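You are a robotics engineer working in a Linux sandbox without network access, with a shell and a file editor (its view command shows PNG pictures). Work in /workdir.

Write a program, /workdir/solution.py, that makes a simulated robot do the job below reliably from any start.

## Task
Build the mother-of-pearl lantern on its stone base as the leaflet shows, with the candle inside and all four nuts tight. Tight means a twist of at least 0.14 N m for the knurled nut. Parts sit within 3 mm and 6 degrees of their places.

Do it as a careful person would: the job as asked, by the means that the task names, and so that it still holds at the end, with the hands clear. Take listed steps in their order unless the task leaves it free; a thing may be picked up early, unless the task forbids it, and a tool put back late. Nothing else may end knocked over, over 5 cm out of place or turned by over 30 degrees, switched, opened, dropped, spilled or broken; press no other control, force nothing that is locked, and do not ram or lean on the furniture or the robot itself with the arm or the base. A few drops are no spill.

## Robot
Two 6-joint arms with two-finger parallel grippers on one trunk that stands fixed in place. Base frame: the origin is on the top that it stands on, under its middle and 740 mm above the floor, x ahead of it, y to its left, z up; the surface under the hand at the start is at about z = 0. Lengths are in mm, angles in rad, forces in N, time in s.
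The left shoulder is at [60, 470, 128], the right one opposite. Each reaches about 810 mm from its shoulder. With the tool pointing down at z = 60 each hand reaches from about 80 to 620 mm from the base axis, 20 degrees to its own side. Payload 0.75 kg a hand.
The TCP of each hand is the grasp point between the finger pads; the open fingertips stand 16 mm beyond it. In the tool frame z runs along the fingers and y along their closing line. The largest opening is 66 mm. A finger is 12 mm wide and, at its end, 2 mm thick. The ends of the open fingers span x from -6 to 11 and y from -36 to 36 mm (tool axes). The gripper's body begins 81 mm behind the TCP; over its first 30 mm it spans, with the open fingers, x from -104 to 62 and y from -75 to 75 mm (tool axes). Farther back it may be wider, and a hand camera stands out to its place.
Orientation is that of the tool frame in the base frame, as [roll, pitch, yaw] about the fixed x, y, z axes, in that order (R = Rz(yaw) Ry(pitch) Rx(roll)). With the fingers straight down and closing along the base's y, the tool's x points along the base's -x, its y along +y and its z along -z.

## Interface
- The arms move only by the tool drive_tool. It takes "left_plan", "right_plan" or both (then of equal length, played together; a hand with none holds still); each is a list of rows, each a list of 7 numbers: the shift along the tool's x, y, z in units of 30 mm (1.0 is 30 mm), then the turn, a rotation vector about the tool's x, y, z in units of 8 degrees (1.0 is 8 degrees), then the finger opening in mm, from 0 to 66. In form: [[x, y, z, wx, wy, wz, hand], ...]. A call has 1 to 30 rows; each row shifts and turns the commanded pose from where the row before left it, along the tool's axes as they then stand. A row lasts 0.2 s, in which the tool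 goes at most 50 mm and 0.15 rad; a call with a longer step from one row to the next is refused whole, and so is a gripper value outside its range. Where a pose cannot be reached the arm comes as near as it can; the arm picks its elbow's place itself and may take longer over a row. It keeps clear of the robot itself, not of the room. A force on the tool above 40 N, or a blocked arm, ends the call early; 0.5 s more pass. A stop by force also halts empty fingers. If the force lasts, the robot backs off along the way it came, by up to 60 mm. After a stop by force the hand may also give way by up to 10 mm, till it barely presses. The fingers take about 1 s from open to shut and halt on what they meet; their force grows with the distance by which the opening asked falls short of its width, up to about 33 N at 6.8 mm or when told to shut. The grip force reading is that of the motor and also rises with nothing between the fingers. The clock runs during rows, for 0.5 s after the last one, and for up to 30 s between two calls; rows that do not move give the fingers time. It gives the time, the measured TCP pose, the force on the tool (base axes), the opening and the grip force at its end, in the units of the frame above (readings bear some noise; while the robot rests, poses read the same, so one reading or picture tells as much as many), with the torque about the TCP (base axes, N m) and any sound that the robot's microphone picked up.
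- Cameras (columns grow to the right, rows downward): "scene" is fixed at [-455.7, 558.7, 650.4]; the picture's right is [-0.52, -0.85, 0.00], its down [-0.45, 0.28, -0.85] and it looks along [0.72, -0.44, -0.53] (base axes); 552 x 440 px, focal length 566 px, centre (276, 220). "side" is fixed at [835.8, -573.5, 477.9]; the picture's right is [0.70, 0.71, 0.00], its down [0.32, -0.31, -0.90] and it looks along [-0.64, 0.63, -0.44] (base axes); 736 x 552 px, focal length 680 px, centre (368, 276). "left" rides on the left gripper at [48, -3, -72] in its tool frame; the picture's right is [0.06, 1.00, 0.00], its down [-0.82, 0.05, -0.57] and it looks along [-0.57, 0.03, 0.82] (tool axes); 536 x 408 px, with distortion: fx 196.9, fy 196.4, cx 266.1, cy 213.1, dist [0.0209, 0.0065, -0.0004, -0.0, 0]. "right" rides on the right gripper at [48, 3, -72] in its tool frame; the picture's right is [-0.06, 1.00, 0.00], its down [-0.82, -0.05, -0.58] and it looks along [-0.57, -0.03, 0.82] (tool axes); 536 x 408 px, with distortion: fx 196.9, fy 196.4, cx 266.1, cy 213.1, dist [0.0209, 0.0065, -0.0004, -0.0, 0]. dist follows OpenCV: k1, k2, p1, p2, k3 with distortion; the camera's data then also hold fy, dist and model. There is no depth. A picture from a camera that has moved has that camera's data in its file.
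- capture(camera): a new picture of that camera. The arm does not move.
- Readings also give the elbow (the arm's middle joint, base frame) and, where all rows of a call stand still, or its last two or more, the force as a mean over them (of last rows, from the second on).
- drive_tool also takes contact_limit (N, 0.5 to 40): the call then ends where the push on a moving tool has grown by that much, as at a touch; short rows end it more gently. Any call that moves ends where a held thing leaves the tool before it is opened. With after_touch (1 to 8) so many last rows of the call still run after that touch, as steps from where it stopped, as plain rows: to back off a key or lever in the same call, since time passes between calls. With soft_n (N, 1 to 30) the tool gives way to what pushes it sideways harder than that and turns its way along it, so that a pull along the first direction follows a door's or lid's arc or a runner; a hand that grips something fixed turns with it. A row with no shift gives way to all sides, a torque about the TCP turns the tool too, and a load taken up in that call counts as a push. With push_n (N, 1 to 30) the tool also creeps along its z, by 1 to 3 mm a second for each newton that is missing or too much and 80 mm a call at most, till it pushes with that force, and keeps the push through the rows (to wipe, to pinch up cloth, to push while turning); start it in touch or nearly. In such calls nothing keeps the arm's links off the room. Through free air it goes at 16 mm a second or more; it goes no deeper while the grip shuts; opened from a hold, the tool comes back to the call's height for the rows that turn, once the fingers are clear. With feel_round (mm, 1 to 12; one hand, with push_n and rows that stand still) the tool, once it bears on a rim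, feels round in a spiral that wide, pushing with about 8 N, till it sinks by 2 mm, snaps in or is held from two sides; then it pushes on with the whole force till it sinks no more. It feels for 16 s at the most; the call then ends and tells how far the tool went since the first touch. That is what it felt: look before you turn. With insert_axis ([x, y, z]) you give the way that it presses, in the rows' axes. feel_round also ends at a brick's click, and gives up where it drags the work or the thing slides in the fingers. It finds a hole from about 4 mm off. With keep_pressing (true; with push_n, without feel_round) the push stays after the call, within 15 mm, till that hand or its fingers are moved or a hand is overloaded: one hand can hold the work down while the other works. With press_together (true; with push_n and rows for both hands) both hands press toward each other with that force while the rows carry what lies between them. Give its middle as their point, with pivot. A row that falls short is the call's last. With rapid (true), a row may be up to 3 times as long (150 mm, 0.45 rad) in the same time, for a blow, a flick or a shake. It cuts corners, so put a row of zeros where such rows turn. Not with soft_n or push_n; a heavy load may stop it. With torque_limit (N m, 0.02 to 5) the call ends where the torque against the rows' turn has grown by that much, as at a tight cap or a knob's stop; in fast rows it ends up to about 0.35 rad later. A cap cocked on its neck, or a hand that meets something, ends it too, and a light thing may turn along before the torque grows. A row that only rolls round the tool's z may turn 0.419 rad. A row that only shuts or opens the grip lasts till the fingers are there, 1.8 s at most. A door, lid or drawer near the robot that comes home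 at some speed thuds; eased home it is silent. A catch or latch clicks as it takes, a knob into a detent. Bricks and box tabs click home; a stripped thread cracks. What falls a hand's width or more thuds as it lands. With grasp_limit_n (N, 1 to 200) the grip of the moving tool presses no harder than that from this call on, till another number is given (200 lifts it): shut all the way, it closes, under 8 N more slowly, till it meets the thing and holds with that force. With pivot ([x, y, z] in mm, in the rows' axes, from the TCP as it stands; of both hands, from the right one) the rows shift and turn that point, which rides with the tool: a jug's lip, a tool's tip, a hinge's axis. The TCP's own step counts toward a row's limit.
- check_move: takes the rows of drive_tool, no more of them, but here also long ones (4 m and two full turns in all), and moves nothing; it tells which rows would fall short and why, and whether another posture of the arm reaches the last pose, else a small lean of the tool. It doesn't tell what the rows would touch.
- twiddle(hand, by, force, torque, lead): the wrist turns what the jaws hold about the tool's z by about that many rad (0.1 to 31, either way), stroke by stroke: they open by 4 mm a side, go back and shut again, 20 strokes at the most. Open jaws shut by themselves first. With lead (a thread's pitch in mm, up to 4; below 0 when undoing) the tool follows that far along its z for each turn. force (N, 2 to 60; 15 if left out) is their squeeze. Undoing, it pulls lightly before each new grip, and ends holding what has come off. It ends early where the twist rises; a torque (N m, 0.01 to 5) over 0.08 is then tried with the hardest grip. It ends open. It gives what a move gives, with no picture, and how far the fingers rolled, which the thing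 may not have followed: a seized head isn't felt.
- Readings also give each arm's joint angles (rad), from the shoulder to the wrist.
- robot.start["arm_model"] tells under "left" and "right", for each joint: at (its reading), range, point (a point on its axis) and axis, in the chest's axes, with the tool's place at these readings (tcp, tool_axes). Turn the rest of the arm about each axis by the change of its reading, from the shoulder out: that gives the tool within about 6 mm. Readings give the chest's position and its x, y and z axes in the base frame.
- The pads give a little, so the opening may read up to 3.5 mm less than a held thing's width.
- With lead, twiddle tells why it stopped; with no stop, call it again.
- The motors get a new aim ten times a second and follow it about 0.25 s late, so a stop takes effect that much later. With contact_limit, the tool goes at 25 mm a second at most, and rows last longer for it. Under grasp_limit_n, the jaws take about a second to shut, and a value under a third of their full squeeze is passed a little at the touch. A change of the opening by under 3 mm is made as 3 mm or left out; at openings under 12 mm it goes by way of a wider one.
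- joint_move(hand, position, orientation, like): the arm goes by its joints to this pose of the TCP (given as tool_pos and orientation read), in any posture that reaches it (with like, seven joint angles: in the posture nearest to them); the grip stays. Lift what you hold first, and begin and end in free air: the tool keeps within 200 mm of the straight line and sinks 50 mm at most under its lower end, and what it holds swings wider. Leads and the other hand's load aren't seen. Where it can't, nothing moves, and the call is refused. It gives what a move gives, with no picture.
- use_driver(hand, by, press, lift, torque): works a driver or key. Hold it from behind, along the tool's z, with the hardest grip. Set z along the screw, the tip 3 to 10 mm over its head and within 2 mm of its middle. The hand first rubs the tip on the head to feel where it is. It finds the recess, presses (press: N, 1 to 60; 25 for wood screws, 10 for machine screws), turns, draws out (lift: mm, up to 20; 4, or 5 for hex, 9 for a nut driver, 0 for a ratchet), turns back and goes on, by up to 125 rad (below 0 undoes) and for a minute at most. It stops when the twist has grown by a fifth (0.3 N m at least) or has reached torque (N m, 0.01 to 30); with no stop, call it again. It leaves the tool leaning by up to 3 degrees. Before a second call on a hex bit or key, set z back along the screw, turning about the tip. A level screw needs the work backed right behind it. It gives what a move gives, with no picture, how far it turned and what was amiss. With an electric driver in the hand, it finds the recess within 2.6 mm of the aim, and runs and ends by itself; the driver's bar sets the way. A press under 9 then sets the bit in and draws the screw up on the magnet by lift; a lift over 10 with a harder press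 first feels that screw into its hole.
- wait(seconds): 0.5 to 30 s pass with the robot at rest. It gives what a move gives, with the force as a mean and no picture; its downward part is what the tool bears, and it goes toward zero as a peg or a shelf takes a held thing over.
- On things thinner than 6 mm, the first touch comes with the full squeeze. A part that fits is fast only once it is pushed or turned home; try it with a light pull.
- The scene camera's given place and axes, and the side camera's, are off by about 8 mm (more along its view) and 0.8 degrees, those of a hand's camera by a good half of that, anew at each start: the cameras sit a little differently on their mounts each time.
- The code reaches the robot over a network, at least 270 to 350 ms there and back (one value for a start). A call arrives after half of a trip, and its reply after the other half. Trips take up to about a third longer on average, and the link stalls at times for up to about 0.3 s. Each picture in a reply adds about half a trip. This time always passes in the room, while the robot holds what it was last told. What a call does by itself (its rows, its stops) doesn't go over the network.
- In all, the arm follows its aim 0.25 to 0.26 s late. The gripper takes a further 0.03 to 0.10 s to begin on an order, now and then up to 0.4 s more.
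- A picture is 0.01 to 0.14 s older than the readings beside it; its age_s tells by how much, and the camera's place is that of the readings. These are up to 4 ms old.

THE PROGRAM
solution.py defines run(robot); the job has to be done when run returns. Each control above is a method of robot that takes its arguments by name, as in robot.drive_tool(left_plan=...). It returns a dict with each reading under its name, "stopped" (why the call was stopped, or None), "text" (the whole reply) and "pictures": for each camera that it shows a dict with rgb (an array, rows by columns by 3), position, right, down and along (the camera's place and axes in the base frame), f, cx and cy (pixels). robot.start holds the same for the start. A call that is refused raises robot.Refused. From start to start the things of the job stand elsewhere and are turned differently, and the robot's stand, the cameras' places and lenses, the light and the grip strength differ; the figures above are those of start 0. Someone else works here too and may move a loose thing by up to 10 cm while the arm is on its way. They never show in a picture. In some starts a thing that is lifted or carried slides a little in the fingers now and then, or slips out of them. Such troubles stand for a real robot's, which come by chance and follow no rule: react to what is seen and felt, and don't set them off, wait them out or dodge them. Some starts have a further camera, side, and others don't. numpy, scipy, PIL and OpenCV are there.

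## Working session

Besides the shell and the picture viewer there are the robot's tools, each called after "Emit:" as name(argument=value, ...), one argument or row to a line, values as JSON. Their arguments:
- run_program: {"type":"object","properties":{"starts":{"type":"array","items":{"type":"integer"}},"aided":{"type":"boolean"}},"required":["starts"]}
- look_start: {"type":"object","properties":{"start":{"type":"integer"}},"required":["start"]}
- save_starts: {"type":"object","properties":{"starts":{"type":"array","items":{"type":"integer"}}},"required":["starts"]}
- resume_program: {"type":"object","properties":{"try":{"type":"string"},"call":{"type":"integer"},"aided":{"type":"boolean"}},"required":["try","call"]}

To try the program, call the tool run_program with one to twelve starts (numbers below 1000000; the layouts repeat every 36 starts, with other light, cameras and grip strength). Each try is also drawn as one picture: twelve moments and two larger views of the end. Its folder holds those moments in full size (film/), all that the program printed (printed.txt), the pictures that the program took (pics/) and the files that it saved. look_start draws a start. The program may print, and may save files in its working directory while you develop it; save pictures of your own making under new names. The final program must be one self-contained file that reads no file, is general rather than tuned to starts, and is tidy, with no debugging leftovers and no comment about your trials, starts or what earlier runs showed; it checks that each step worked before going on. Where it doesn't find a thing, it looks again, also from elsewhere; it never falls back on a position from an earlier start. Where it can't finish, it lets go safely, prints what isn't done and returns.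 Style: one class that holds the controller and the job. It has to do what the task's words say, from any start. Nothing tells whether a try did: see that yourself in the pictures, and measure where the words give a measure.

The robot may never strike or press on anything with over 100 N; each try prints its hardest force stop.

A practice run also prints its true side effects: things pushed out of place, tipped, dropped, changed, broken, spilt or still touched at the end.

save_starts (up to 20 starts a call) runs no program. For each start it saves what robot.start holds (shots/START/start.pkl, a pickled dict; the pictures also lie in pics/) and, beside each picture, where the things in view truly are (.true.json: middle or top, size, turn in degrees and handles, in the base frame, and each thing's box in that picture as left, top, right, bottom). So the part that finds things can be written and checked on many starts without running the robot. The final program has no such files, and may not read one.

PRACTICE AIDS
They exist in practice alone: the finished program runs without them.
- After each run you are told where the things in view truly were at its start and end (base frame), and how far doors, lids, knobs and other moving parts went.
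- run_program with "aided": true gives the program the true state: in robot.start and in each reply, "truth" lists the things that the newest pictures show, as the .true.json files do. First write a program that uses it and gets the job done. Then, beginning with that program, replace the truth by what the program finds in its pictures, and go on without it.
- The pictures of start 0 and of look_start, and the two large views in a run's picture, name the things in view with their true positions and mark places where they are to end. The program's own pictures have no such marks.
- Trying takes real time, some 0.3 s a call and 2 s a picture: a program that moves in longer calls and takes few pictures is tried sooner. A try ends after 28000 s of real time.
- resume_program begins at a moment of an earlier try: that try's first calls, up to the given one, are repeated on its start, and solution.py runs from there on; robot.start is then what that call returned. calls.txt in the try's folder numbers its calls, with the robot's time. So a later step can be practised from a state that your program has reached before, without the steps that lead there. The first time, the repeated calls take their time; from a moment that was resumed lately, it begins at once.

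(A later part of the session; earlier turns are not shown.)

View /workdir/tmp/a.png

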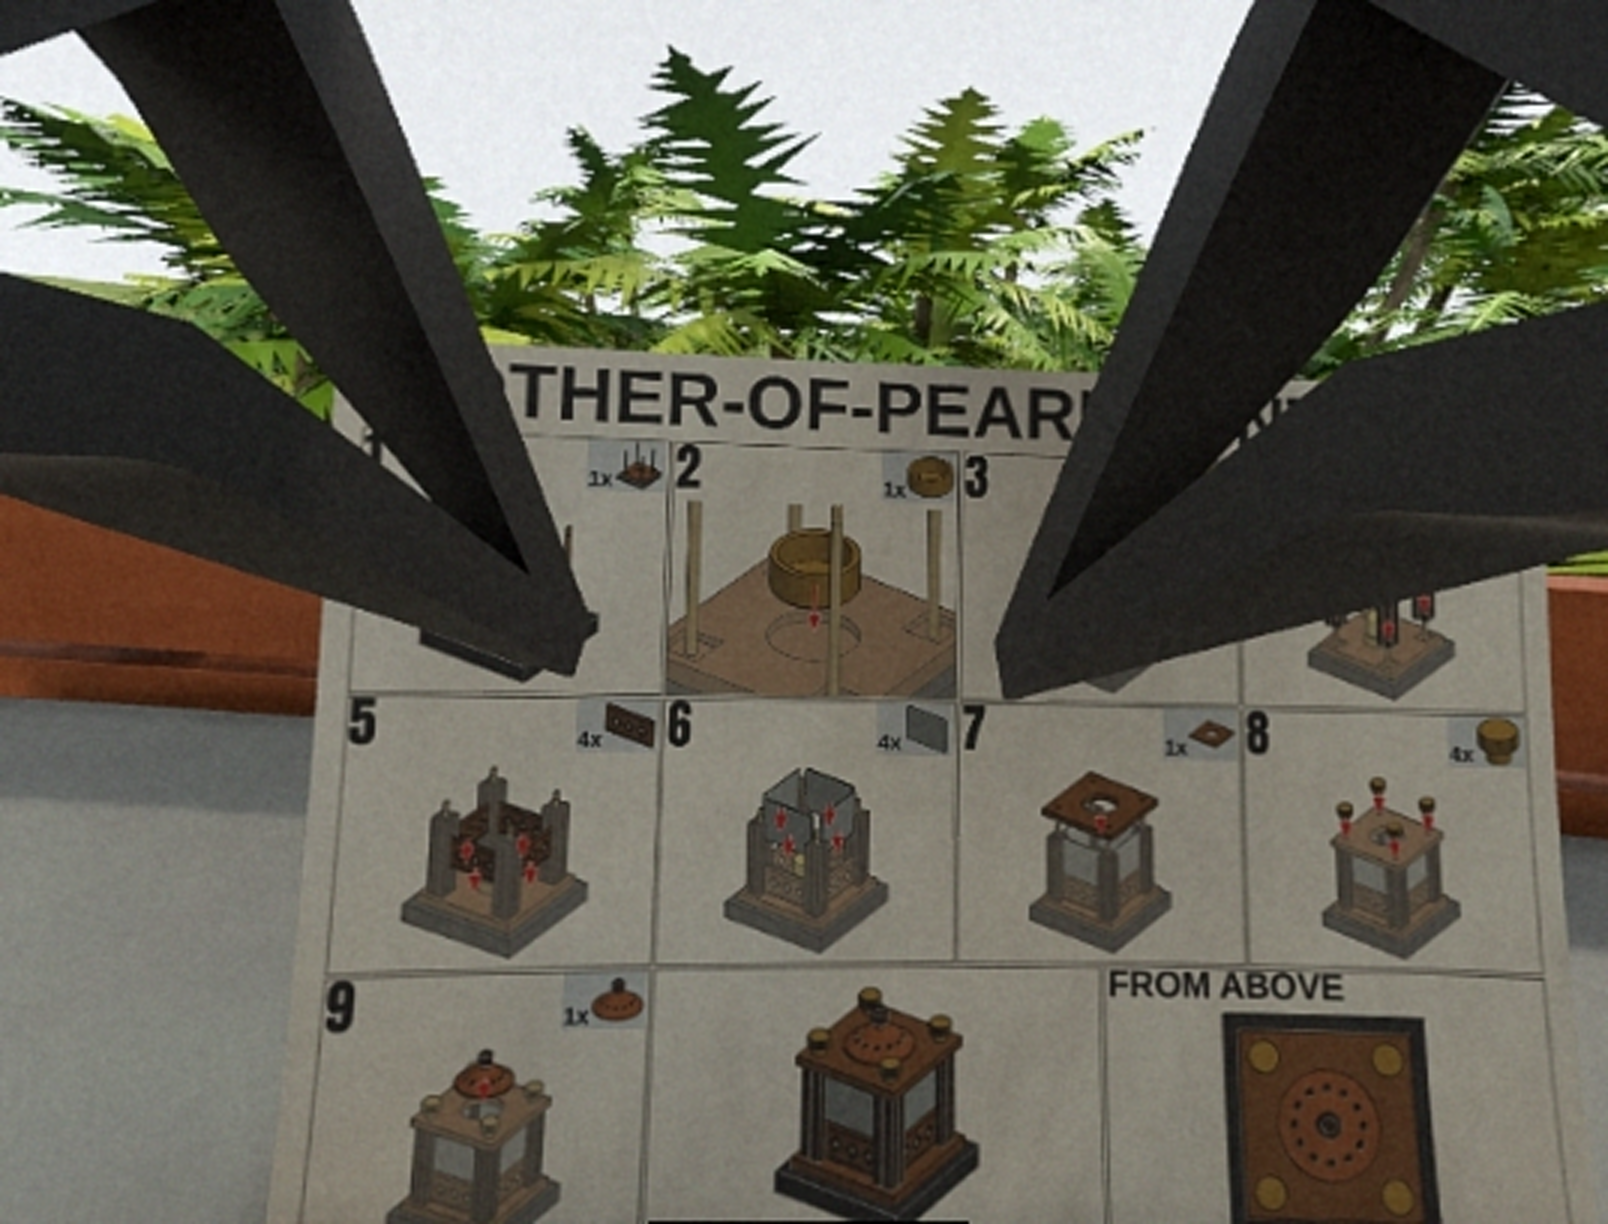

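View /workdir/tmp/b.png

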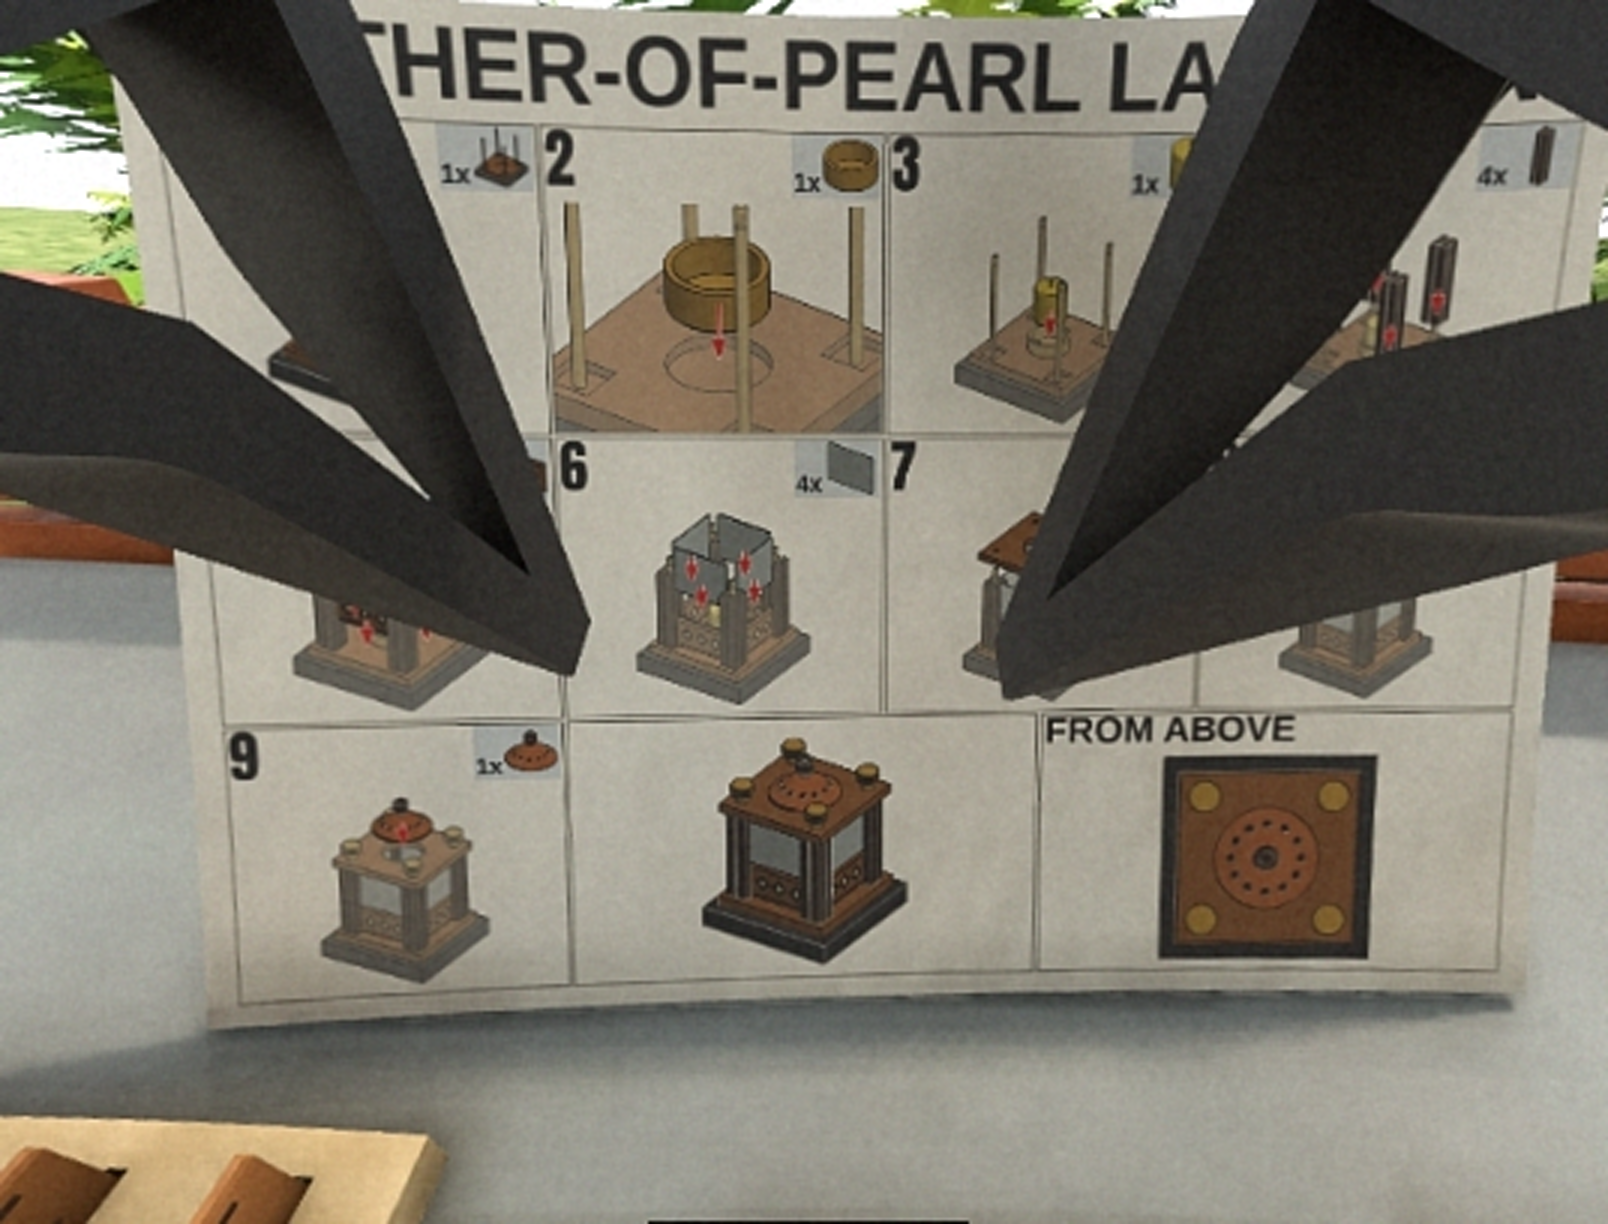

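View /workdir/runs/003_start0/film.png

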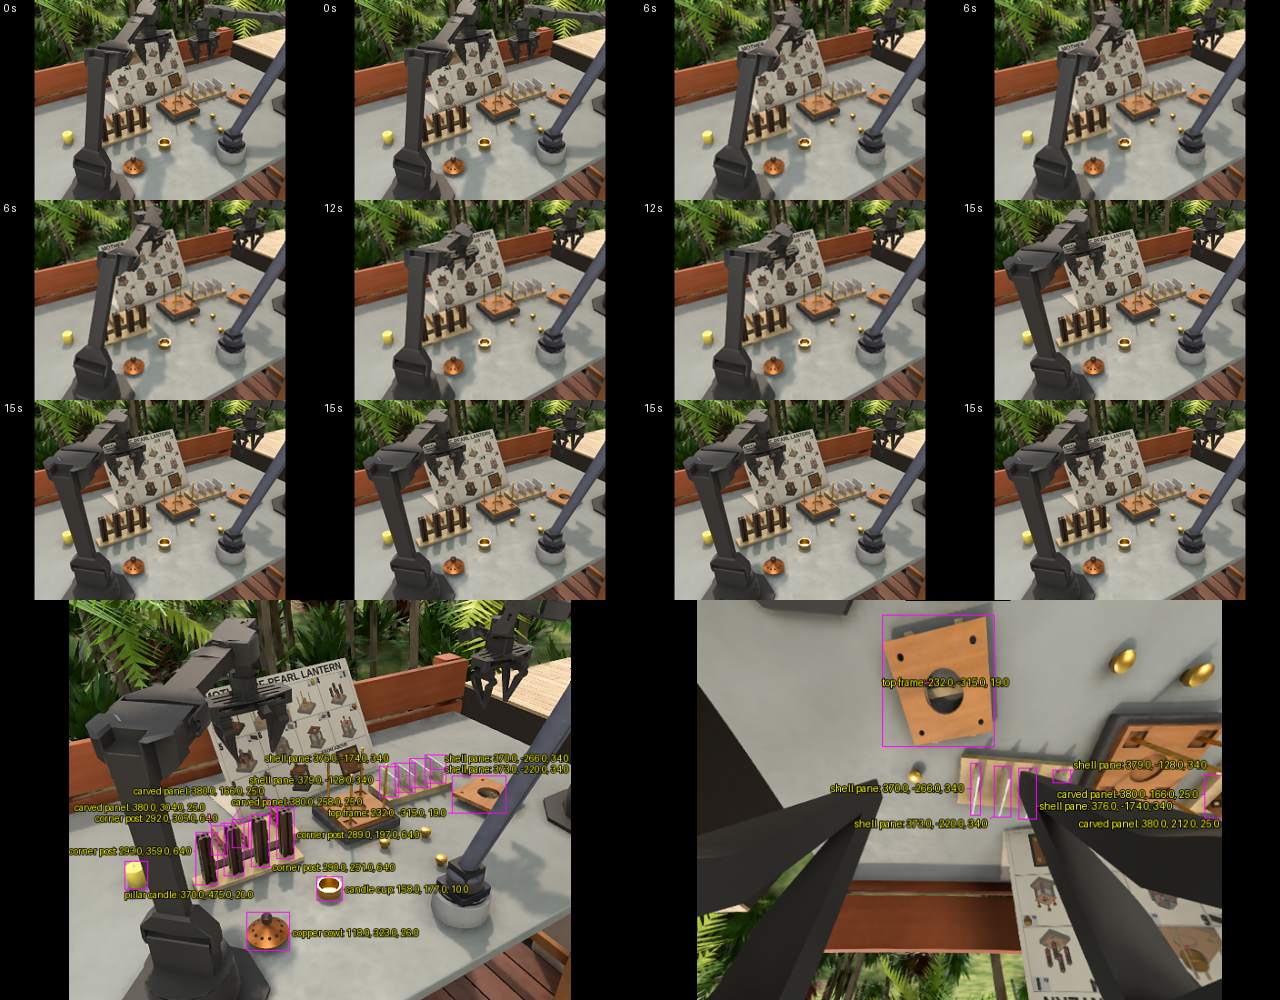

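```bash
cd /workdir; cat > lib0.py <<'EOF'
import numpy as np, time, pickle
from scipy.spatial.transform import Rotation as Rot

def Rz(a): return Rot.from_euler('z',a).as_matrix()
def Ry(a): return Rot.from_euler('y',a).as_matrix()
def Rx(a): return Rot.from_euler('x',a).as_matrix()
DOWN=np.diag([-1.,1,-1])
rad=np.radians
def ori(az,tilt): return Rz(rad(az))@Ry(-rad(tilt))@DOWN
SH={'left':np.array([60,470,128.]),'right':np.array([60,-470,128.])}
def reach(h,p,R): return np.linalg.norm(np.array(p)-200*R[:,2]-SH[h])

class C:
    def __init__(s,robot):
        s.r=robot; s.last=robot.start; s.cmd={h:s.pose(h) for h in('left','right')}; s.op={'left':66,'right':66}; s.log=[]; s.n=0
    def pose(s,h):
        return np.array(s.last[h+'_tool_pos'],float),Rot.from_euler('xyz',s.last[h+'_orientation']).as_matrix()
    def rows(s,h,p,R,step=30,turn=0.12):
        p0,R0=s.cmd[h]; p=np.array(p,float)
        rv=Rot.from_matrix(R0.T@R).as_rotvec()
        n=int(max(1,np.ceil(np.linalg.norm(p-p0)/step),np.ceil(np.linalg.norm(rv)/turn)))
        rows=[];Rc=R0
        for i in range(n):
            rows.append(list(Rc.T@(p-p0)/n/30)+list(rv/n/np.radians(8))+[s.op[h]])
            Rc=Rc@Rot.from_rotvec(rv/n).as_matrix()
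        s.cmd[h]=(p,R)
        return rows
    def send(s,h,rows,tag='',**kw):
        s.last=s.r.drive_tool(**{h+'_plan':rows},**kw)
        s.report(h,tag)
    def report(s,h,tag=''):
        p,R=s.cmd[h]
        pm,Rm=s.pose(h)
        extra=[l for l in s.last['text'].split('\n') if not l.startswith(('left_','right_','time','chest')) and 'joints allow' not in l]
        print(tag,h,p.round(1),'err',(pm-p).round(1),np.degrees(Rot.from_matrix(Rm@R.T).as_rotvec()).round(2),s.last['stopped'],'t',s.last['time_s'],s.last[h+'_ft_force'],s.last[h+'_opening'],extra or '')
        s.log.append(dict(kind='move',tag=tag,hand=h,cmd=s.cmd[h],r={k:v for k,v in s.last.items() if k!='truth'}))
    def move(s,h,p,R=None,step=30,turn=0.12,tag='',hold=0,**kw):
        if R is None: R=s.cmd[h][1]
        if reach(h,p,R)>600: print('SKIP',h,p,reach(h,p,R)); return False
        rows=s.rows(h,p,R,step,turn)+[[0]*6+[s.op[h]]]*hold
        while rows:
            s.send(h,rows[:30],tag,**kw); rows=rows[30:]
        return True
    def grip(s,h,w,**kw):
        s.op[h]=w; s.send(h,[[0]*6+[w]],'grip',**kw)
    def cap(s,c,tag=''):
        s.last=s.r.wait(seconds=0.5)
        r=s.r.capture(camera=c); s.log.append(dict(kind='pic',tag=tag,cam=c,pic=r['pictures'][c],r={k:v for k,v in s.last.items() if k!='truth'},truth=r.get('truth')))
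        print('pic',s.n,c,tag); s.n+=1
    def save(s): pickle.dump(s.log,open('log.pkl','wb'))
EOF
cat > exp.py <<'EOF'
def run(robot):
    c=C(robot)
    c.move('right',[250,-330,240],ori(30,0))
    L='left'
    def shot(h,p,az,tilt,tag):
        if c.move(h,p,ori(az,tilt)): c.cap(h,tag)
    for w in (66,50,35,20,8,0):
        c.grip(L,w); c.cap(L,'fing%d'%w)
    c.grip(L,66)
    shot(L,[315,60,210],-60,0,'base')
    shot(L,[315,20,180],-60,0,'base')
    shot(L,[300,20,180],0,0,'base')
    shot(L,[315,30,180],-90,10,'base')
    shot(L,[315,15,120],-90,10,'base')
    shot(L,[315,15,70],-90,10,'base')
    shot(L,[315,15,200],-90,10,'base')
    shot(L,[290,197,200],-90,-10,'post')
    shot(L,[290,197,145],-90,-10,'post')
    shot(L,[290,251,140],-90,-25,'post')
    shot(L,[290,251,140],-90,0,'post')
    shot(L,[270,251,140],0,-25,'post')
    shot(L,[240,251,140],0,15,'post')
    shot(L,[360,251,160],0,0,'panel')
    shot(L,[390,251,160],-90,0,'panel')
    shot(L,[395,300,80],-90,0,'panel')
    shot(L,[395,330,70],-90,25,'panel')
    shot(L,[370,475,100],-10,0,'candle')
    shot(L,[350,475,65],-10,20,'candle')
    c.move(L,[350,475,200],ori(0,0))
    shot(L,[200,250,200],-70,0,'wide')
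    shot(L,[158,177,100],-70,0,'cup')
    shot(L,[158,177,45],-70,0,'cup')
    shot(L,[158,177,45],-70,-20,'cup')
    shot(L,[140,260,140],-70,-20,'cowl')
    shot(L,[118,323,90],-70,-20,'cowl')
    shot(L,[200,150,200],-70,0,'wide')
    shot(L,[170,20,100],-80,0,'nut')
    c.move(L,[170,50,200],ori(-70,0))
    c.move(L,[250,330,240],ori(-30,0))
    L='right'
    for w in (66,50,35,20,8,0):
        c.grip(L,w); c.cap(L,'fing%d'%w)
    c.grip(L,66)
    shot(L,[232,-315,150],30,0,'frame')
    shot(L,[232,-315,80],30,0,'frame')
    shot(L,[232,-315,60],100,-15,'frame')
    shot(L,[370,-266,150],0,0,'pane')
    shot(L,[370,-266,90],0,0,'pane')
    shot(L,[370,-280,90],80,0,'pane')
    shot(L,[370,-330,60],80,30,'pane')
    shot(L,[370,-330,160],60,0,'pane')
    shot(L,[200,-80,150],60,0,'nut')
    shot(L,[200,-80,60],60,0,'nut')
    shot(L,[180,-110,35],60,35,'nut')
    shot(L,[230,-110,100],60,35,'base')
    shot(L,[270,-60,170],60,20,'base')
    shot(L,[300,0,200],60,10,'base')
    c.move(L,[250,-330,240],ori(30,0))
    c.save()
EOF
cat lib0.py exp.py > solution.py
```

```text
(no output)
```

Emit:
run_program(
  starts=[0],
)

```text
start 0: the program ran to its end; ended at 209 s after 166 calls; force stops 0; side effects: none; picture: runs/004_start0/film.png
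truly, at the start (base frame, mm): candle cup middle [158.0, 177.0, 10.0], turned -43.0 degrees; pillar candle middle [370.0, 475.0, 20.0], turned -20.0 degrees; corner post middle [293.0, 359.0, 64.0], turned -91.0 degrees; corner post middle [292.0, 305.0, 64.0], turned -91.0 degrees; corner post middle [290.0, 251.0, 64.0], turned -91.0 degrees; corner post middle [289.0, 197.0, 64.0], turned -91.0 degrees; carved panel middle [380.0, 304.0, 25.0], turned 0.0 degrees; carved panel middle [380.0, 258.0, 25.0], turned 0.0 degrees; carved panel middle [380.0, 212.0, 25.0], turned 0.0 degrees; carved panel middle [380.0, 166.0, 25.0], turned 0.0 degrees; shell pane middle [379.0, -128.0, 34.0], turned -4.0 degrees; shell pane middle [376.0, -174.0, 34.0], turned -4.0 degrees; shell pane middle [373.0, -220.0, 34.0], turned -4.0 degrees; shell pane middle [370.0, -266.0, 34.0], turned -4.0 degrees; top frame middle [232.0, -315.0, 19.0], turned -79.0 degrees; copper cowl middle [118.0, 323.0, 26.0], turned 162.0 degrees
truly, at the end (base frame, mm): candle cup middle [158.0, 177.0, 10.0], turned -43.0 degrees; pillar candle middle [370.0, 475.0, 20.0], turned -20.0 degrees; corner post middle [293.0, 359.0, 64.0], turned -91.0 degrees; corner post middle [292.0, 305.0, 64.0], turned -91.0 degrees; corner post middle [290.0, 251.0, 64.0], turned -91.0 degrees; corner post middle [289.0, 197.0, 64.0], turned -91.0 degrees; carved panel middle [380.0, 304.0, 25.0], turned 0.0 degrees; carved panel middle [380.0, 258.0, 25.0], turned 0.0 degrees; carved panel middle [380.0, 212.0, 25.0], turned 0.0 degrees; carved panel middle [380.0, 166.0, 25.0], turned 0.0 degrees; shell pane middle [379.0, -128.0, 34.0], turned -4.0 degrees; shell pane middle [376.0, -174.0, 34.0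], turned -4.0 degrees; shell pane middle [373.0, -220.0, 34.0], turned -4.0 degrees; shell pane middle [370.0, -266.0, 34.0], turned -4.0 degrees; top frame middle [232.0, -315.0, 19.0], turned -79.0 degrees; copper cowl middle [118.0, 323.0, 26.0], turned 162.0 degrees
0.54 -0.29  0.23] None t 135.6 [-0.6, -2.4, -0.8] 49.9 
pic 34 right fing50
grip right [ 250. -330.  240.] err [-1.8 -0.8  1.2] [ 0.59 -0.26  0.17] None t 138.6 [-2.7, -1.5, -3.0] 35.1 
pic 35 right fing35
grip right [ 250. -330.  240.] err [-1.6 -0.9  1.2] [ 0.44 -0.34  0.29] None t 141.6 [3.2, 0.8, 4.3] 20.0 
pic 36 right fing20
grip right [ 250. -330.  240.] err [-1.9 -0.8  0.9] [ 0.54 -0.29  0.29] None t 144.5 [-3.1, -1.0, -2.6] 8.1 
pic 37 right fing8
grip right [ 250. -330.  240.] err [-1.7 -1.   1.3] [ 0.59 -0.26  0.23] None t 147.5 [-0.9, 0.1, -0.6] 0.0 
pic 38 right fing0
grip right [ 250. -330.  240.] err [-1.9 -0.9  1.4] [ 0.59 -0.26  0.29] None t 151.1 [-2.0, -2.3, -2.9] 66.1 
 right [ 232. -315.  150.] err [ 1.2 -0.7  5.9] [ 1.03 -0.79  0.23] None t 152.7 [0.6, 0.3, 6.1] 66.1 
pic 39 right frame
 right [ 232. -315.   80.] err [2.5 1.3 6.1] [ 1.13 -0.74  0.24] None t 155.9 [0.3, 1.2, 7.4] 66.1 
pic 40 right frame
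 right [ 232. -315.   60.] err [0.  0.1 2.2] [ 0.84 -0.56 -0.43] None t 161.0 [-3.6, -6.7, 1.8] 66.1 
pic 41 right frame
 right [ 370. -266.  150.] err [-2.8 -0.8  2.2] [ 0.61 -0.28  0.78] None t 166.6 [-12.2, -7.1, -4.0] 66.1 
pic 42 right pane
 right [ 370. -266.   90.] err [1.7 1.7 7.7] [ 0.89 -0.57  0.32] None t 169.5 [2.7, 1.5, 6.1] 66.1 
pic 43 right pane
 right [ 370. -280.   90.] err [ 1.4  3.  -1.3] [ 0.35  0.32 -0.04] None t 174.5 [7.4, 5.0, 0.1] 66.1 
pic 44 right pane
 right [ 370. -330.   60.] err [ 0.2  3.3 -1.8] [0.32 0.68 0.84] None t 178.1 [11.4, 1.8, -1.8] 66.1 
pic 45 right pane
 right [ 370. -330.  160.] err [-2.  -1.4  0.9] [ 1.09 -0.06  0.08] None t 181.9 [-10.8, -6.4, -4.7] 66.1 
pic 46 right pane
 right [200. -80. 150.] err [ 0.5 -3.8  2. ] [ 0.46 -0.23  0.19] None t 186.7 [-5.7, -13.7, -5.8] 66.1 
pic 47 right nut
 right [200. -80.  60.] err [2.1 0.8 8.7] [ 0.94 -0.44  0.2 ] None t 189.9 [1.3, 2.7, 5.5] 66.1 
pic 48 right nut
 right [ 180. -110.   35.] err [ 3.6 -0.3 -5.2] [-0.96 -0.07 -0.7 ] None t 193.7 [3.7, 13.0, -5.6] 66.1 
pic 49 right nut
 right [ 230. -110.  100.] err [ -2.3  -2.5 -11.6] [-1.43  0.13  0.47] None t 196.9 [0.3, 1.7, -10.5] 66.1 
pic 50 right base
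 right [270. -60. 170.] err [-1.3 -1.7  2.2] [ 0.34 -0.54  0.08] None t 200.3 [-6.1, -12.7, -5.1] 66.1 
pic 51 right base
 right [300.   0. 200.] err [-1.2 -1.7  2.8] [ 0.19 -0.54  0.01] None t 203.5 [-10.2, -18.8, -8.5] 66.1 
pic 52 right base
 right [ 250. -330.  240.] err [ 4.3  2.4 -0.4] [ 0.28 -0.3   0.4 ] None t 208.5 [7.8, 7.7, 5.0] 66.1
```

```bash
cd /workdir; cat > util.py <<'EOF'
import pickle, cv2, numpy as np
def load(run): return pickle.load(open(f'/workdir/runs/{run}/log.pkl','rb'))
def pics(run): return [e for e in load(run) if e['kind']=='pic']
def bgr(e): return np.ascontiguousarray(e['pic']['rgb'][:,:,::-1])
def montage(ims,cols,out,labels=None,scale=1):
    ims=[i.copy() for i in ims]
    if scale!=1: ims=[cv2.resize(i,None,fx=scale,fy=scale,interpolation=cv2.INTER_CUBIC if scale>1 else cv2.INTER_AREA) for i in ims]
    H=max(i.shape[0] for i in ims); W=max(i.shape[1] for i in ims)
    ims=[cv2.copyMakeBorder(i,0,H-i.shape[0],0,W-i.shape[1],cv2.BORDER_CONSTANT) for i in ims]
    if labels is not None:
        for i,l in zip(ims,labels): cv2.putText(i,str(l),(4,16),0,0.55,(0,255,255),1,cv2.LINE_AA)
    while len(ims)%cols: ims.append(np.zeros_like(ims[0]))
    cv2.imwrite(out,np.vstack([np.hstack(ims[r:r+cols]) for r in range(0,len(ims),cols)]))
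EOF
python3 - <<'EOF'
from util import *
P=pics('004_start0')
idx=list(range(6,33))
montage([bgr(P[i])[:300] for i in idx],4,'tmp/a.jpg',[f"{i} {P[i]['tag']}" for i in idx],0.9)
idx=[0,1,2,3,4,5]+list(range(39,53))
montage([bgr(P[i]) for i in idx],4,'tmp/b.jpg',[f"{i} {P[i]['tag']}" for i in idx],0.8)
EOF
```

```text
(no output)
```

View /workdir/tmp/a.jpg

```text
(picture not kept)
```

View /workdir/tmp/b.jpg

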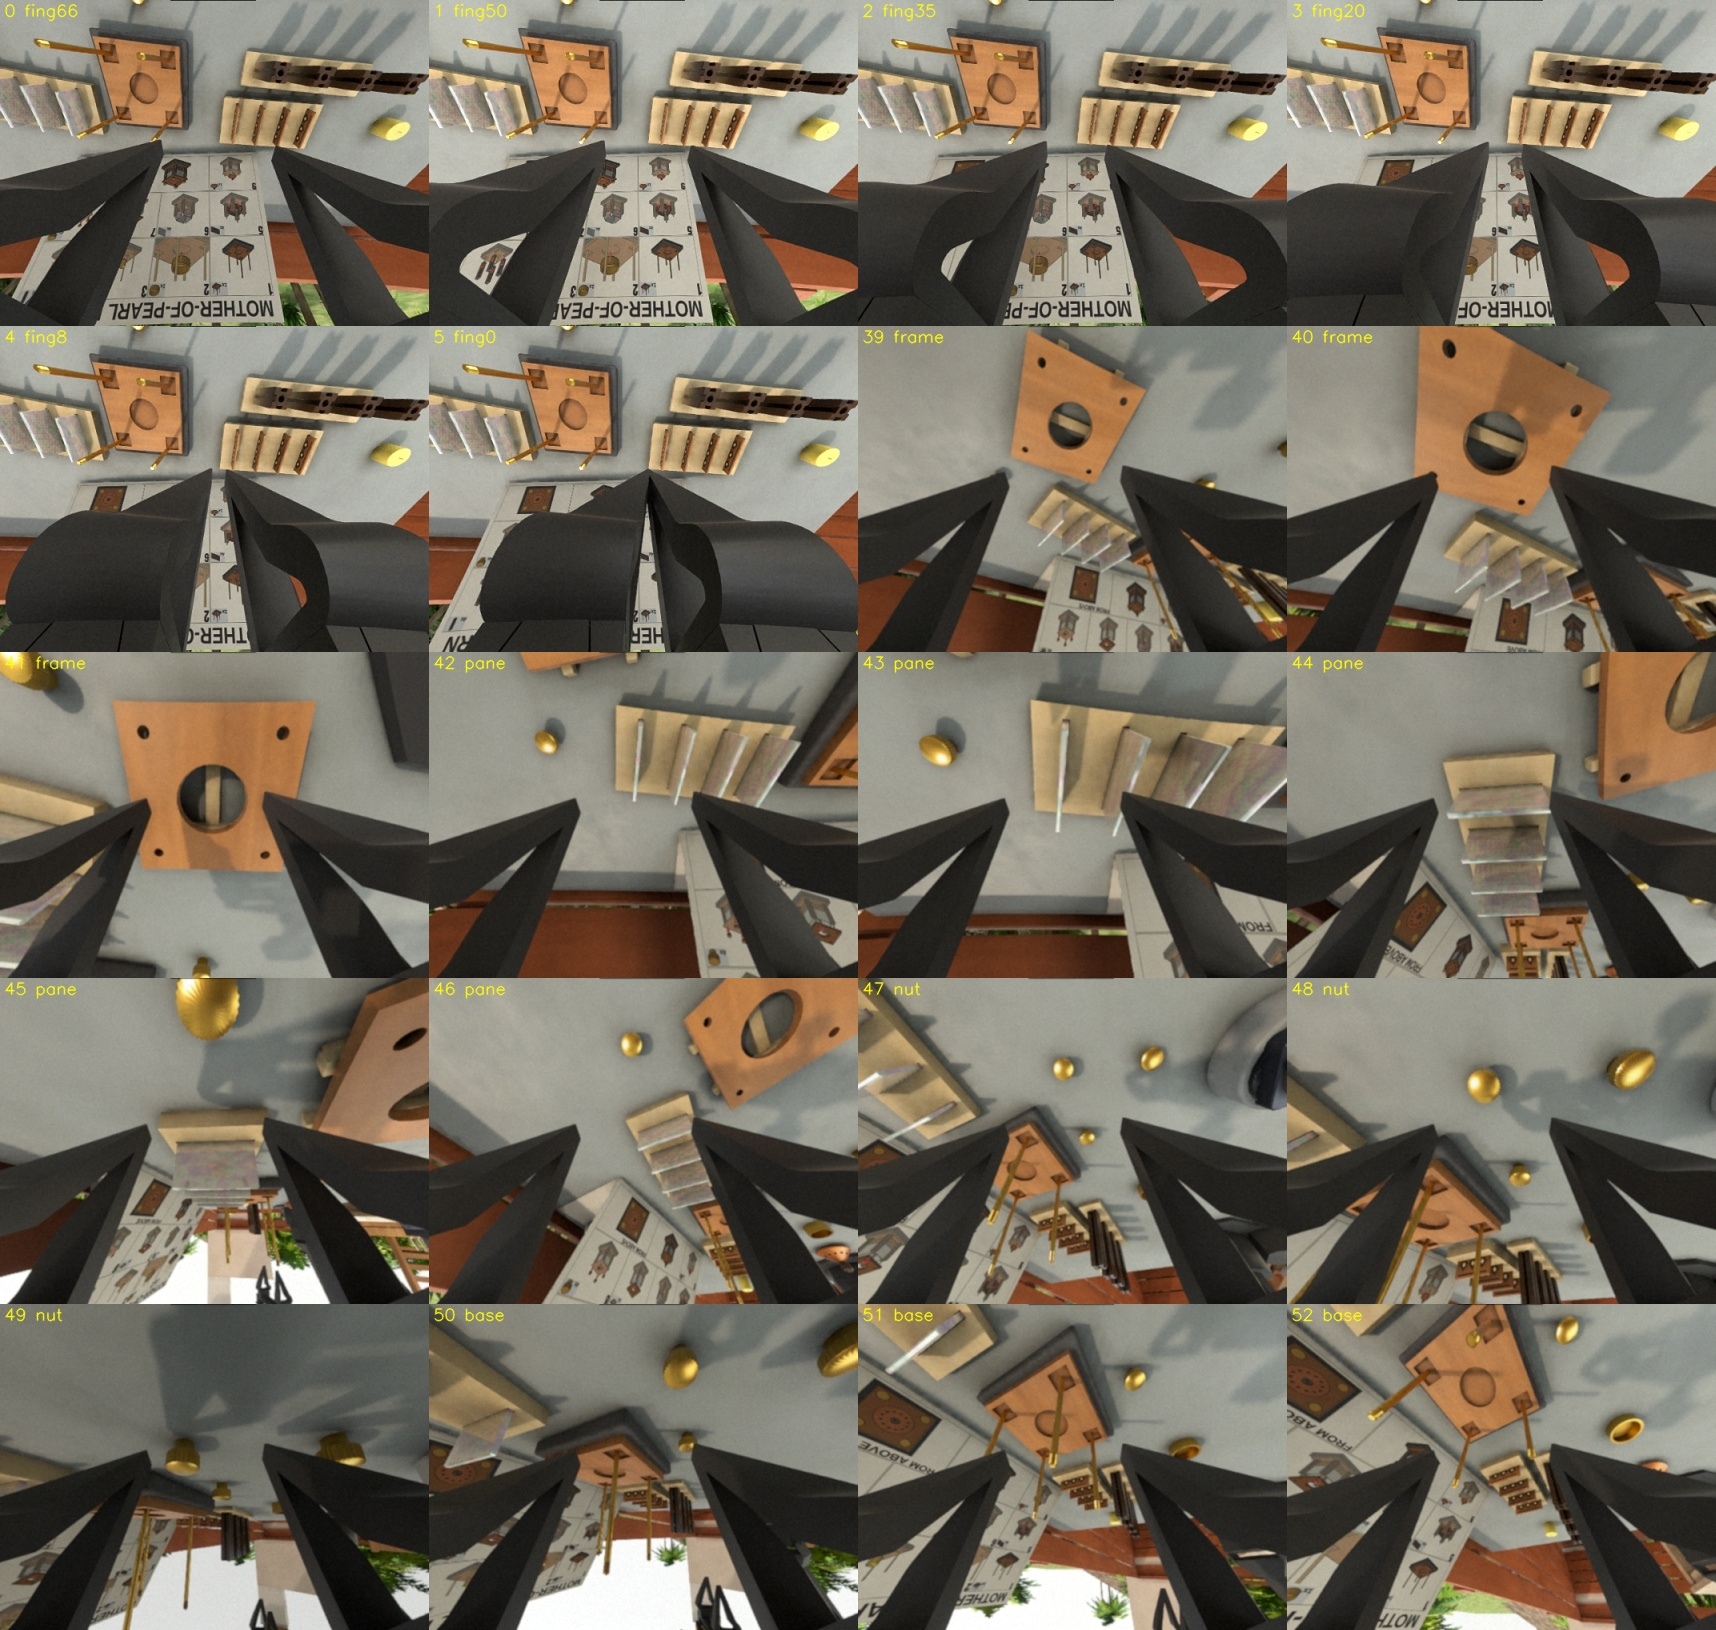

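```bash
cd /workdir; python3 - <<'EOF'
from util import *
P=pics('004_start0')
def crop(i,x,y,w=120,g=1):
    im=bgr(P[i]); y0=max(0,y-w//2); x0=max(0,x-w//2)
    c=im[y0:y0+w,x0:x0+w]
    c=(255*(c/255.)**g).astype(np.uint8)
    return cv2.resize(c,(400,400),interpolation=cv2.INTER_CUBIC)
montage([crop(16,295,45,100,0.5),crop(14,288,75,100,0.5),crop(20,115,140,100,0.5),crop(10,165,165,90),crop(11,225,75,100),crop(11,300,165,110),crop(49,226,185,70,0.7),crop(49,420,178,90,0.7),crop(27,277,165,110),crop(41,268,180,120),crop(22,245,190,150),crop(21,260,150,150)],4,'tmp/a.jpg')
EOF
```

```text
(no output)
```

View /workdir/tmp/a.jpg

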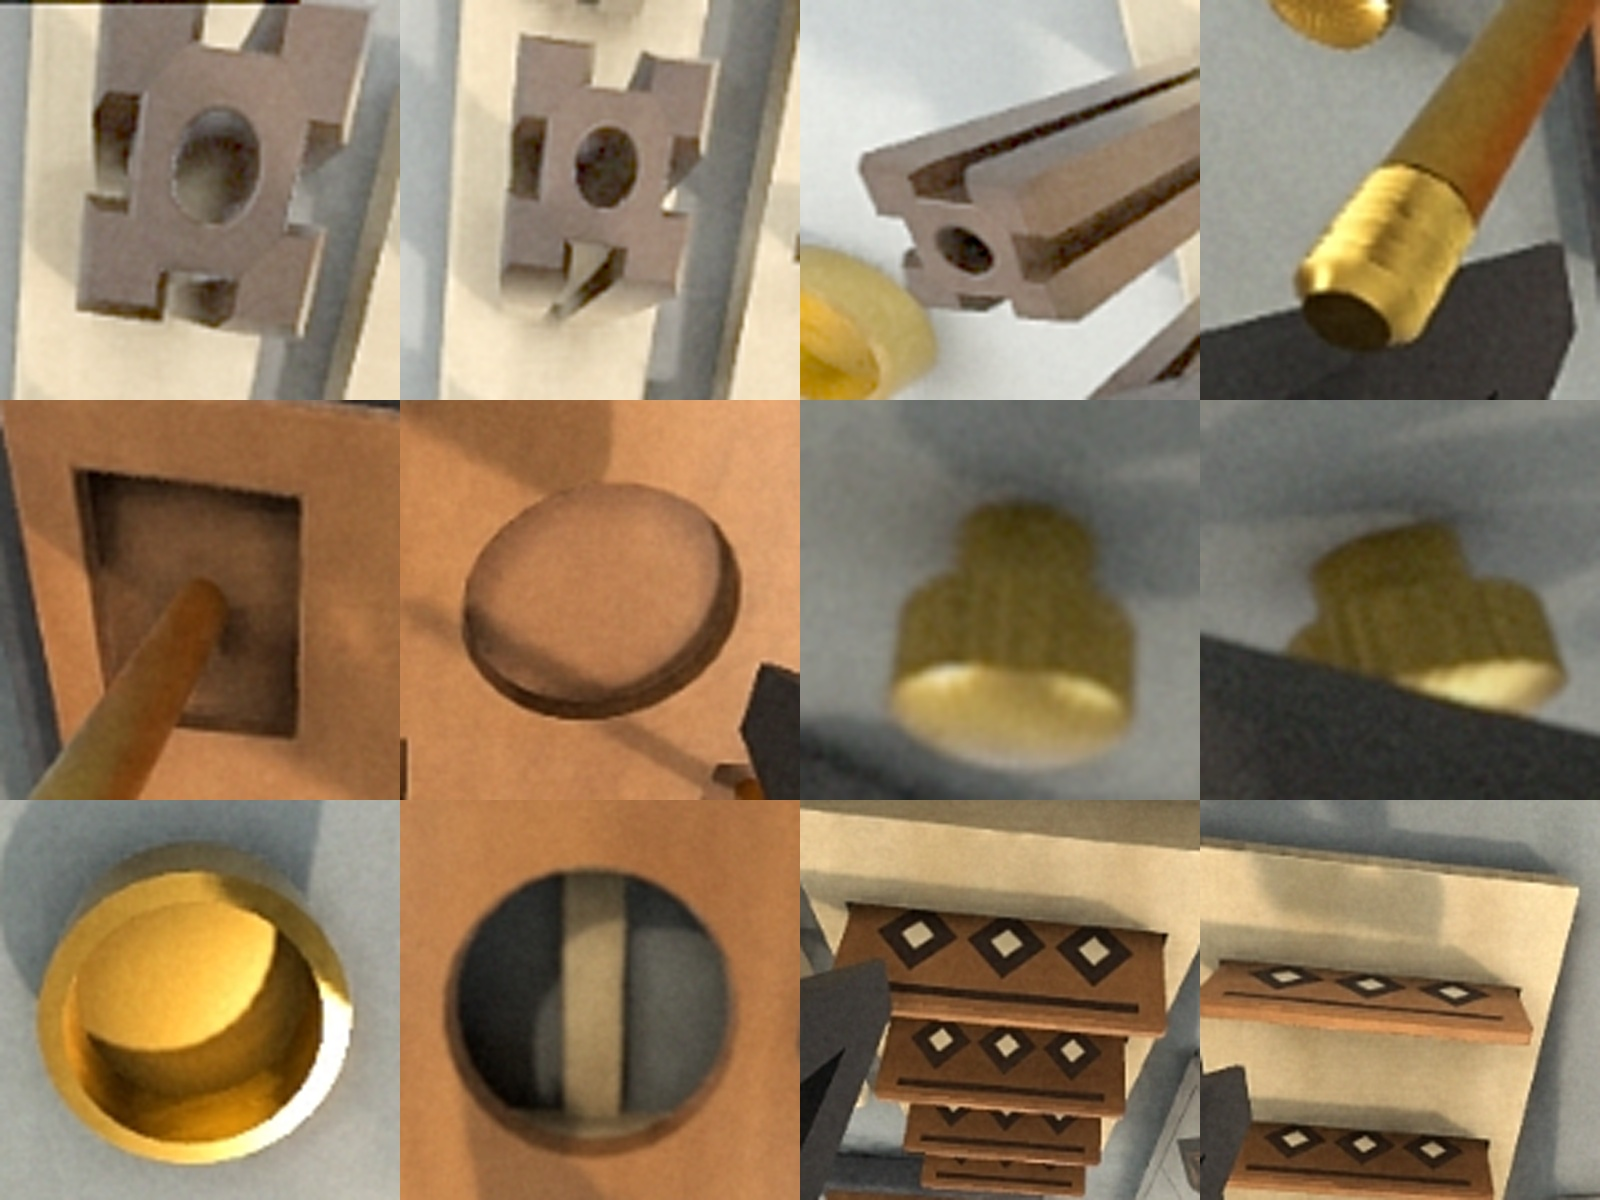

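```bash
cd /workdir
cat > vis0.py <<'EOF'
import numpy as np, cv2
from types import SimpleNamespace as NS
from scipy.spatial.transform import Rotation as Rot
from scipy.spatial import ConvexHull
from scipy.ndimage import map_coordinates, gaussian_filter1d
def pose(p=(0,0,0),R=None):
    T=np.eye(4); T[:3,3]=p
    if R is not None: T[:3,:3]=R
    return T
def turn(v): return Rot.from_rotvec(v).as_matrix()
def planar(x,y,yaw,z=0): return pose((x,y,z),turn([0,0,yaw]))
def step(d): return pose(d[:3],turn(d[3:]))
def unstep(T): return np.r_[T[:3,3],Rot.from_matrix(T[:3,:3]).as_rotvec()]
inv=np.linalg.inv
def apply(T,X): return np.asarray(X,float)@T[:3,:3].T+T[:3,3]
def cam_pose(pic):
    R=np.column_stack([pic['right'],pic['down'],pic['along']]); u,_,v=np.linalg.svd(R)
    return pose(pic['position'],u@v)
def project(pic,C):
    z=np.maximum(C[...,2],1e-3); x=C[...,0]/z; y=C[...,1]/z
    k1,k2,p1,p2,k3=pic.get('dist',np.zeros(5)); r=np.minimum(x*x+y*y,6); k=1+r*(k1+r*(k2+r*k3))
    return np.stack([pic['cx']+pic['f']*(x*k+2*p1*x*y+p2*(r+2*x*x)),pic['cy']+pic.get('fy',pic['f'])*(y*k+p1*(r+2*y*y)+2*p2*x*y)],-1)
def rays(pic,uv):
    K=np.array([[pic['f'],0,pic['cx']],[0,pic.get('fy',pic['f']),pic['cy']],[0,0,1.]])
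    n=cv2.undistortPoints(np.asarray(uv,float).reshape(-1,1,2),K,np.array(pic.get('dist',np.zeros(5)),float)).reshape(-1,2)
    return np.c_[n,np.ones(len(n))]
class Shape:
    def __init__(s): s.P=[];s.T=[];s.solids=[];s.rounds=[]
    def line(s,a,b,n=6):
        a=np.array(a,float);b=np.array(b,float); t=(np.arange(n)+.5)/n
        s.P+=list(a+np.outer(t,b-a)); s.T+=[(b-a)/np.linalg.norm(b-a)]*n
    def loop(s,poly,z,n=6):
        for a,b in zip(poly,np.roll(poly,-1,0)): s.line([*a,z],[*b,z],n)
    def circle(s,x,y,z,r,n=24):
        for a in np.arange(n)*2*np.pi/n: s.P.append([x+r*np.cos(a),y+r*np.sin(a),z]); s.T.append([-np.sin(a),np.cos(a),0])
    def solid(s,pts,mat=0):
        e=ConvexHull(pts).equations; e=e[np.unique(e.round(4)+0.0,axis=0,return_index=True)[1]]; s.solids.append((e,mat))
    def box(s,x,y,a,b,z0,z1,n=10,bottom=True,up=2):
        r=rect(x,y,a,b); s.loop(r,z1,n)
        if bottom: s.loop(r,z0,n)
        if up:
            for c in r: s.line([*c,z0],[*c,z1],up)
        s.solid([[*c,z] for c in r for z in(z0,z1)])
    def cone(s,x,y,r0,z0,r1,z1,n=6):
        s.rounds.append((x,y,r0,z0,r1,z1,n)); a=np.arange(16)*np.pi/8
        s.solid([[x+r*np.cos(t),y+r*np.sin(t),z] for t in a for r,z in((r0,z0),(r1,z1))])
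    def outline(s,eye):
        P=[np.reshape(s.P,(-1,3))];T=[np.reshape(s.T,(-1,3))]
        for x,y,r0,z0,r1,z1,n in s.rounds:
            e=eye-[x,y,0]; re=r0+(r1-r0)*(e[2]-z0)/(z1-z0); c=np.clip(re/max(np.hypot(e[0],e[1]),1e-6),-1,1)
            for sg in(-1,1):
                a=np.arctan2(e[1],e[0])+sg*np.arccos(c); u=np.array([np.cos(a),np.sin(a),0])
                A=np.array([x,y,z0])+r0*u;B=np.array([x,y,z1])+r1*u
                P.append(A+np.outer((np.arange(n)+.5)/n,B-A)); T.append(np.tile((B-A)/np.linalg.norm(B-A),(n,1)))
        return np.vstack(P),np.vstack(T)
def rect(x,y,a,b): return np.array([[x-a/2,y-b/2],[x+a/2,y-b/2],[x+a/2,y+b/2],[x-a/2,y+b/2]])
def cast(bodies,D):
    """bodies: (shape, camera<-body); depth of first hit along rays D"""
    best=np.full(len(D),np.inf)
    for sh,T in bodies:
        Ti=inv(T); o=Ti[:3,3]; d=D@Ti[:3,:3].T
        for e,m in sh.solids:
            a=e[:,:3]@o+e[:,3]; b=d@e[:,:3].T; t=-a/np.where(abs(b)<1e-9,1e-9,b)
            t0=np.where(b<0,t,-1e9).max(1); t1=np.where(b>=0,t,1e9).min(1)
            best=np.where((t0<t1)&(t0>0)&(t0<best),t0,best)
    return best
def finger_mask(pic):
    im=pic['rgb'].astype(float); g=cv2.GaussianBlur(im,(0,0),1.2)
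    m=((g.max(2)<85)&(g.max(2)-g.min(2)<16)).astype(np.uint8); m[:170]=0
    m[300:]=1
    return cv2.dilate(m,np.ones((7,7)))>0
def measure(pic,sh,T,bodies,rng,mask):
    P,Tn=sh.outline(inv(T)[:3,3]); C=apply(T,P); uv=project(pic,C); t=project(pic,apply(T,P+0.1*Tn))-uv
    L=np.linalg.norm(t,axis=1); t/=L[:,None]+1e-12; n=np.c_[-t[:,1],t[:,0]]
    H,W=pic['rgb'].shape[:2]
    ok=(C[:,2]>15)&(uv[:,0]>4)&(uv[:,0]<W-5)&(uv[:,1]>4)&(uv[:,1]<H-5)&(L>0.025)
    i=np.flatnonzero(ok)
    if len(i): i=i[~mask[uv[i,1].astype(int),uv[i,0].astype(int)]]
    if len(i): i=i[cast(bodies,C[i]/C[i,2:])>C[i,2]-0.8]
    if not len(i): return i,np.zeros((0,2)),np.zeros((0,2)),np.zeros(0),np.zeros((0,2))
    s=np.arange(-rng-1.5,rng+1.6,0.25); img=pic['rgb'].astype(np.float32)
    prof=0
    for k in(-1,0,1):
        xy=(uv[i]+k*t[i])[:,None]+s[None,:,None]*n[i,None]
        prof=prof+cv2.remap(img,xy[...,0].astype(np.float32),xy[...,1].astype(np.float32),cv2.INTER_CUBIC,borderMode=cv2.BORDER_REPLICATE)/3
    g=np.linalg.norm(gaussian_filter1d(prof,2.5,axis=1,order=1),axis=2)*4
    pk=np.zeros_like(g); pk[:,1:-1]=np.where((g[:,1:-1]>g[:,:-2])&(g[:,1:-1]>=g[:,2:]),g[:,1:-1],0)
    sc=np.sqrt(pk)*np.exp(-0.5*(s/(rng*0.6))**2)*(abs(s)<=rng); j=np.clip(sc.argmax(1),1,len(s)-2); r=np.arange(len(i))
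    a,b,c=g[r,j-1],g[r,j],g[r,j+1]; off=s[j]+0.25*np.clip(0.5*(a-c)/(a-2*b+c-1e-9),-1,1)
    w=np.clip((pk[r,j]-5)/20,0,1)
    return i,uv[i]+off[:,None]*n[i],n[i],w,uv[i]
def draw(pic,pts,scale=3,col=(0,255,0),im=None):
    if im is None: im=cv2.resize(np.ascontiguousarray(pic['rgb'][:,:,::-1]),None,fx=scale,fy=scale,interpolation=cv2.INTER_CUBIC)
    for u,v in pts: cv2.circle(im,(int(((u+.5)*scale-.5)*16),int(((v+.5)*scale-.5)*16)),20,col,-1,cv2.LINE_AA,4)
    return im
EOF
python3 - <<'EOF'
from vis0 import *
import pickle
d=pickle.load(open('shots/0/start.pkl','rb'))['pictures']
def ray(c,uv,s):
    p=d[c];T=cam_pose(p); r=T[:3,:3]@rays(p,[(np.array(uv)+.5)/s-.5])[0]; return T[:3,3],r/np.linalg.norm(r)
def tri(a,b):
    A=0;B=0
    for o,r in(ray('side',a,2),ray('scene',b,2.6)):
        M=np.eye(3)-np.outer(r,r);A=A+M;B=B+M@o
    return np.linalg.solve(A,B).round(1)
def onz(c,uv,s,z):
    o,r=ray(c,uv,s); return (o+r*(z-o[2])/r[2]).round(1)
for a,b in[((724,474),(907,467)),((819,438),(807,497)),((925,476),(741,450)),((830,516),(839,422))]: print(tri(a,b))
for z in (32,):
  print([onz('side',u,2,z) for u in[(687,648),(812,583),(953,645),(830,707)]])
print([onz('side',u,2,0) for u in[(668,688),(971,678),(829,765)]])
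print([onz('side',u,2,0) for u in[(445,880),(543,973),(821,821)]])
print([onz('side',u,2,0) for u in[(953,612),(1063,659),(906,572),(956,594)]])
print([onz('side',u,2,0) for u in[(811,950),(1445,722)]])
EOF
```

```text
[281.8 -46.  151.6]
[283.   39.8 151.4]
[369.9  39.9 150.6]
[368.8 -46.8 151.7]
[array([270.9, -64.2,  32. ]), array([266.1,  60. ,  32. ]), array([389. ,  61.6,  32. ]), array([382.5, -50.2,  32. ])]
[array([259.9, -71.8,   0. ]), array([392. ,  80.8,   0. ]), array([392.4, -60.6,   0. ])]
[array([ 319.5, -284.5,    0. ]), array([ 411.2, -289. ,    0. ]), array([ 425.6, -104.2,    0. ])]
[array([327.8, 145.2,   0. ]), array([421.1, 145.6,   0. ]), array([263.4, 170.4,   0. ]), array([312.3, 169.1,   0. ])]
[array([ 491.8, -184.2,    0. ]), array([633.8, 252. ,   0. ])]
```

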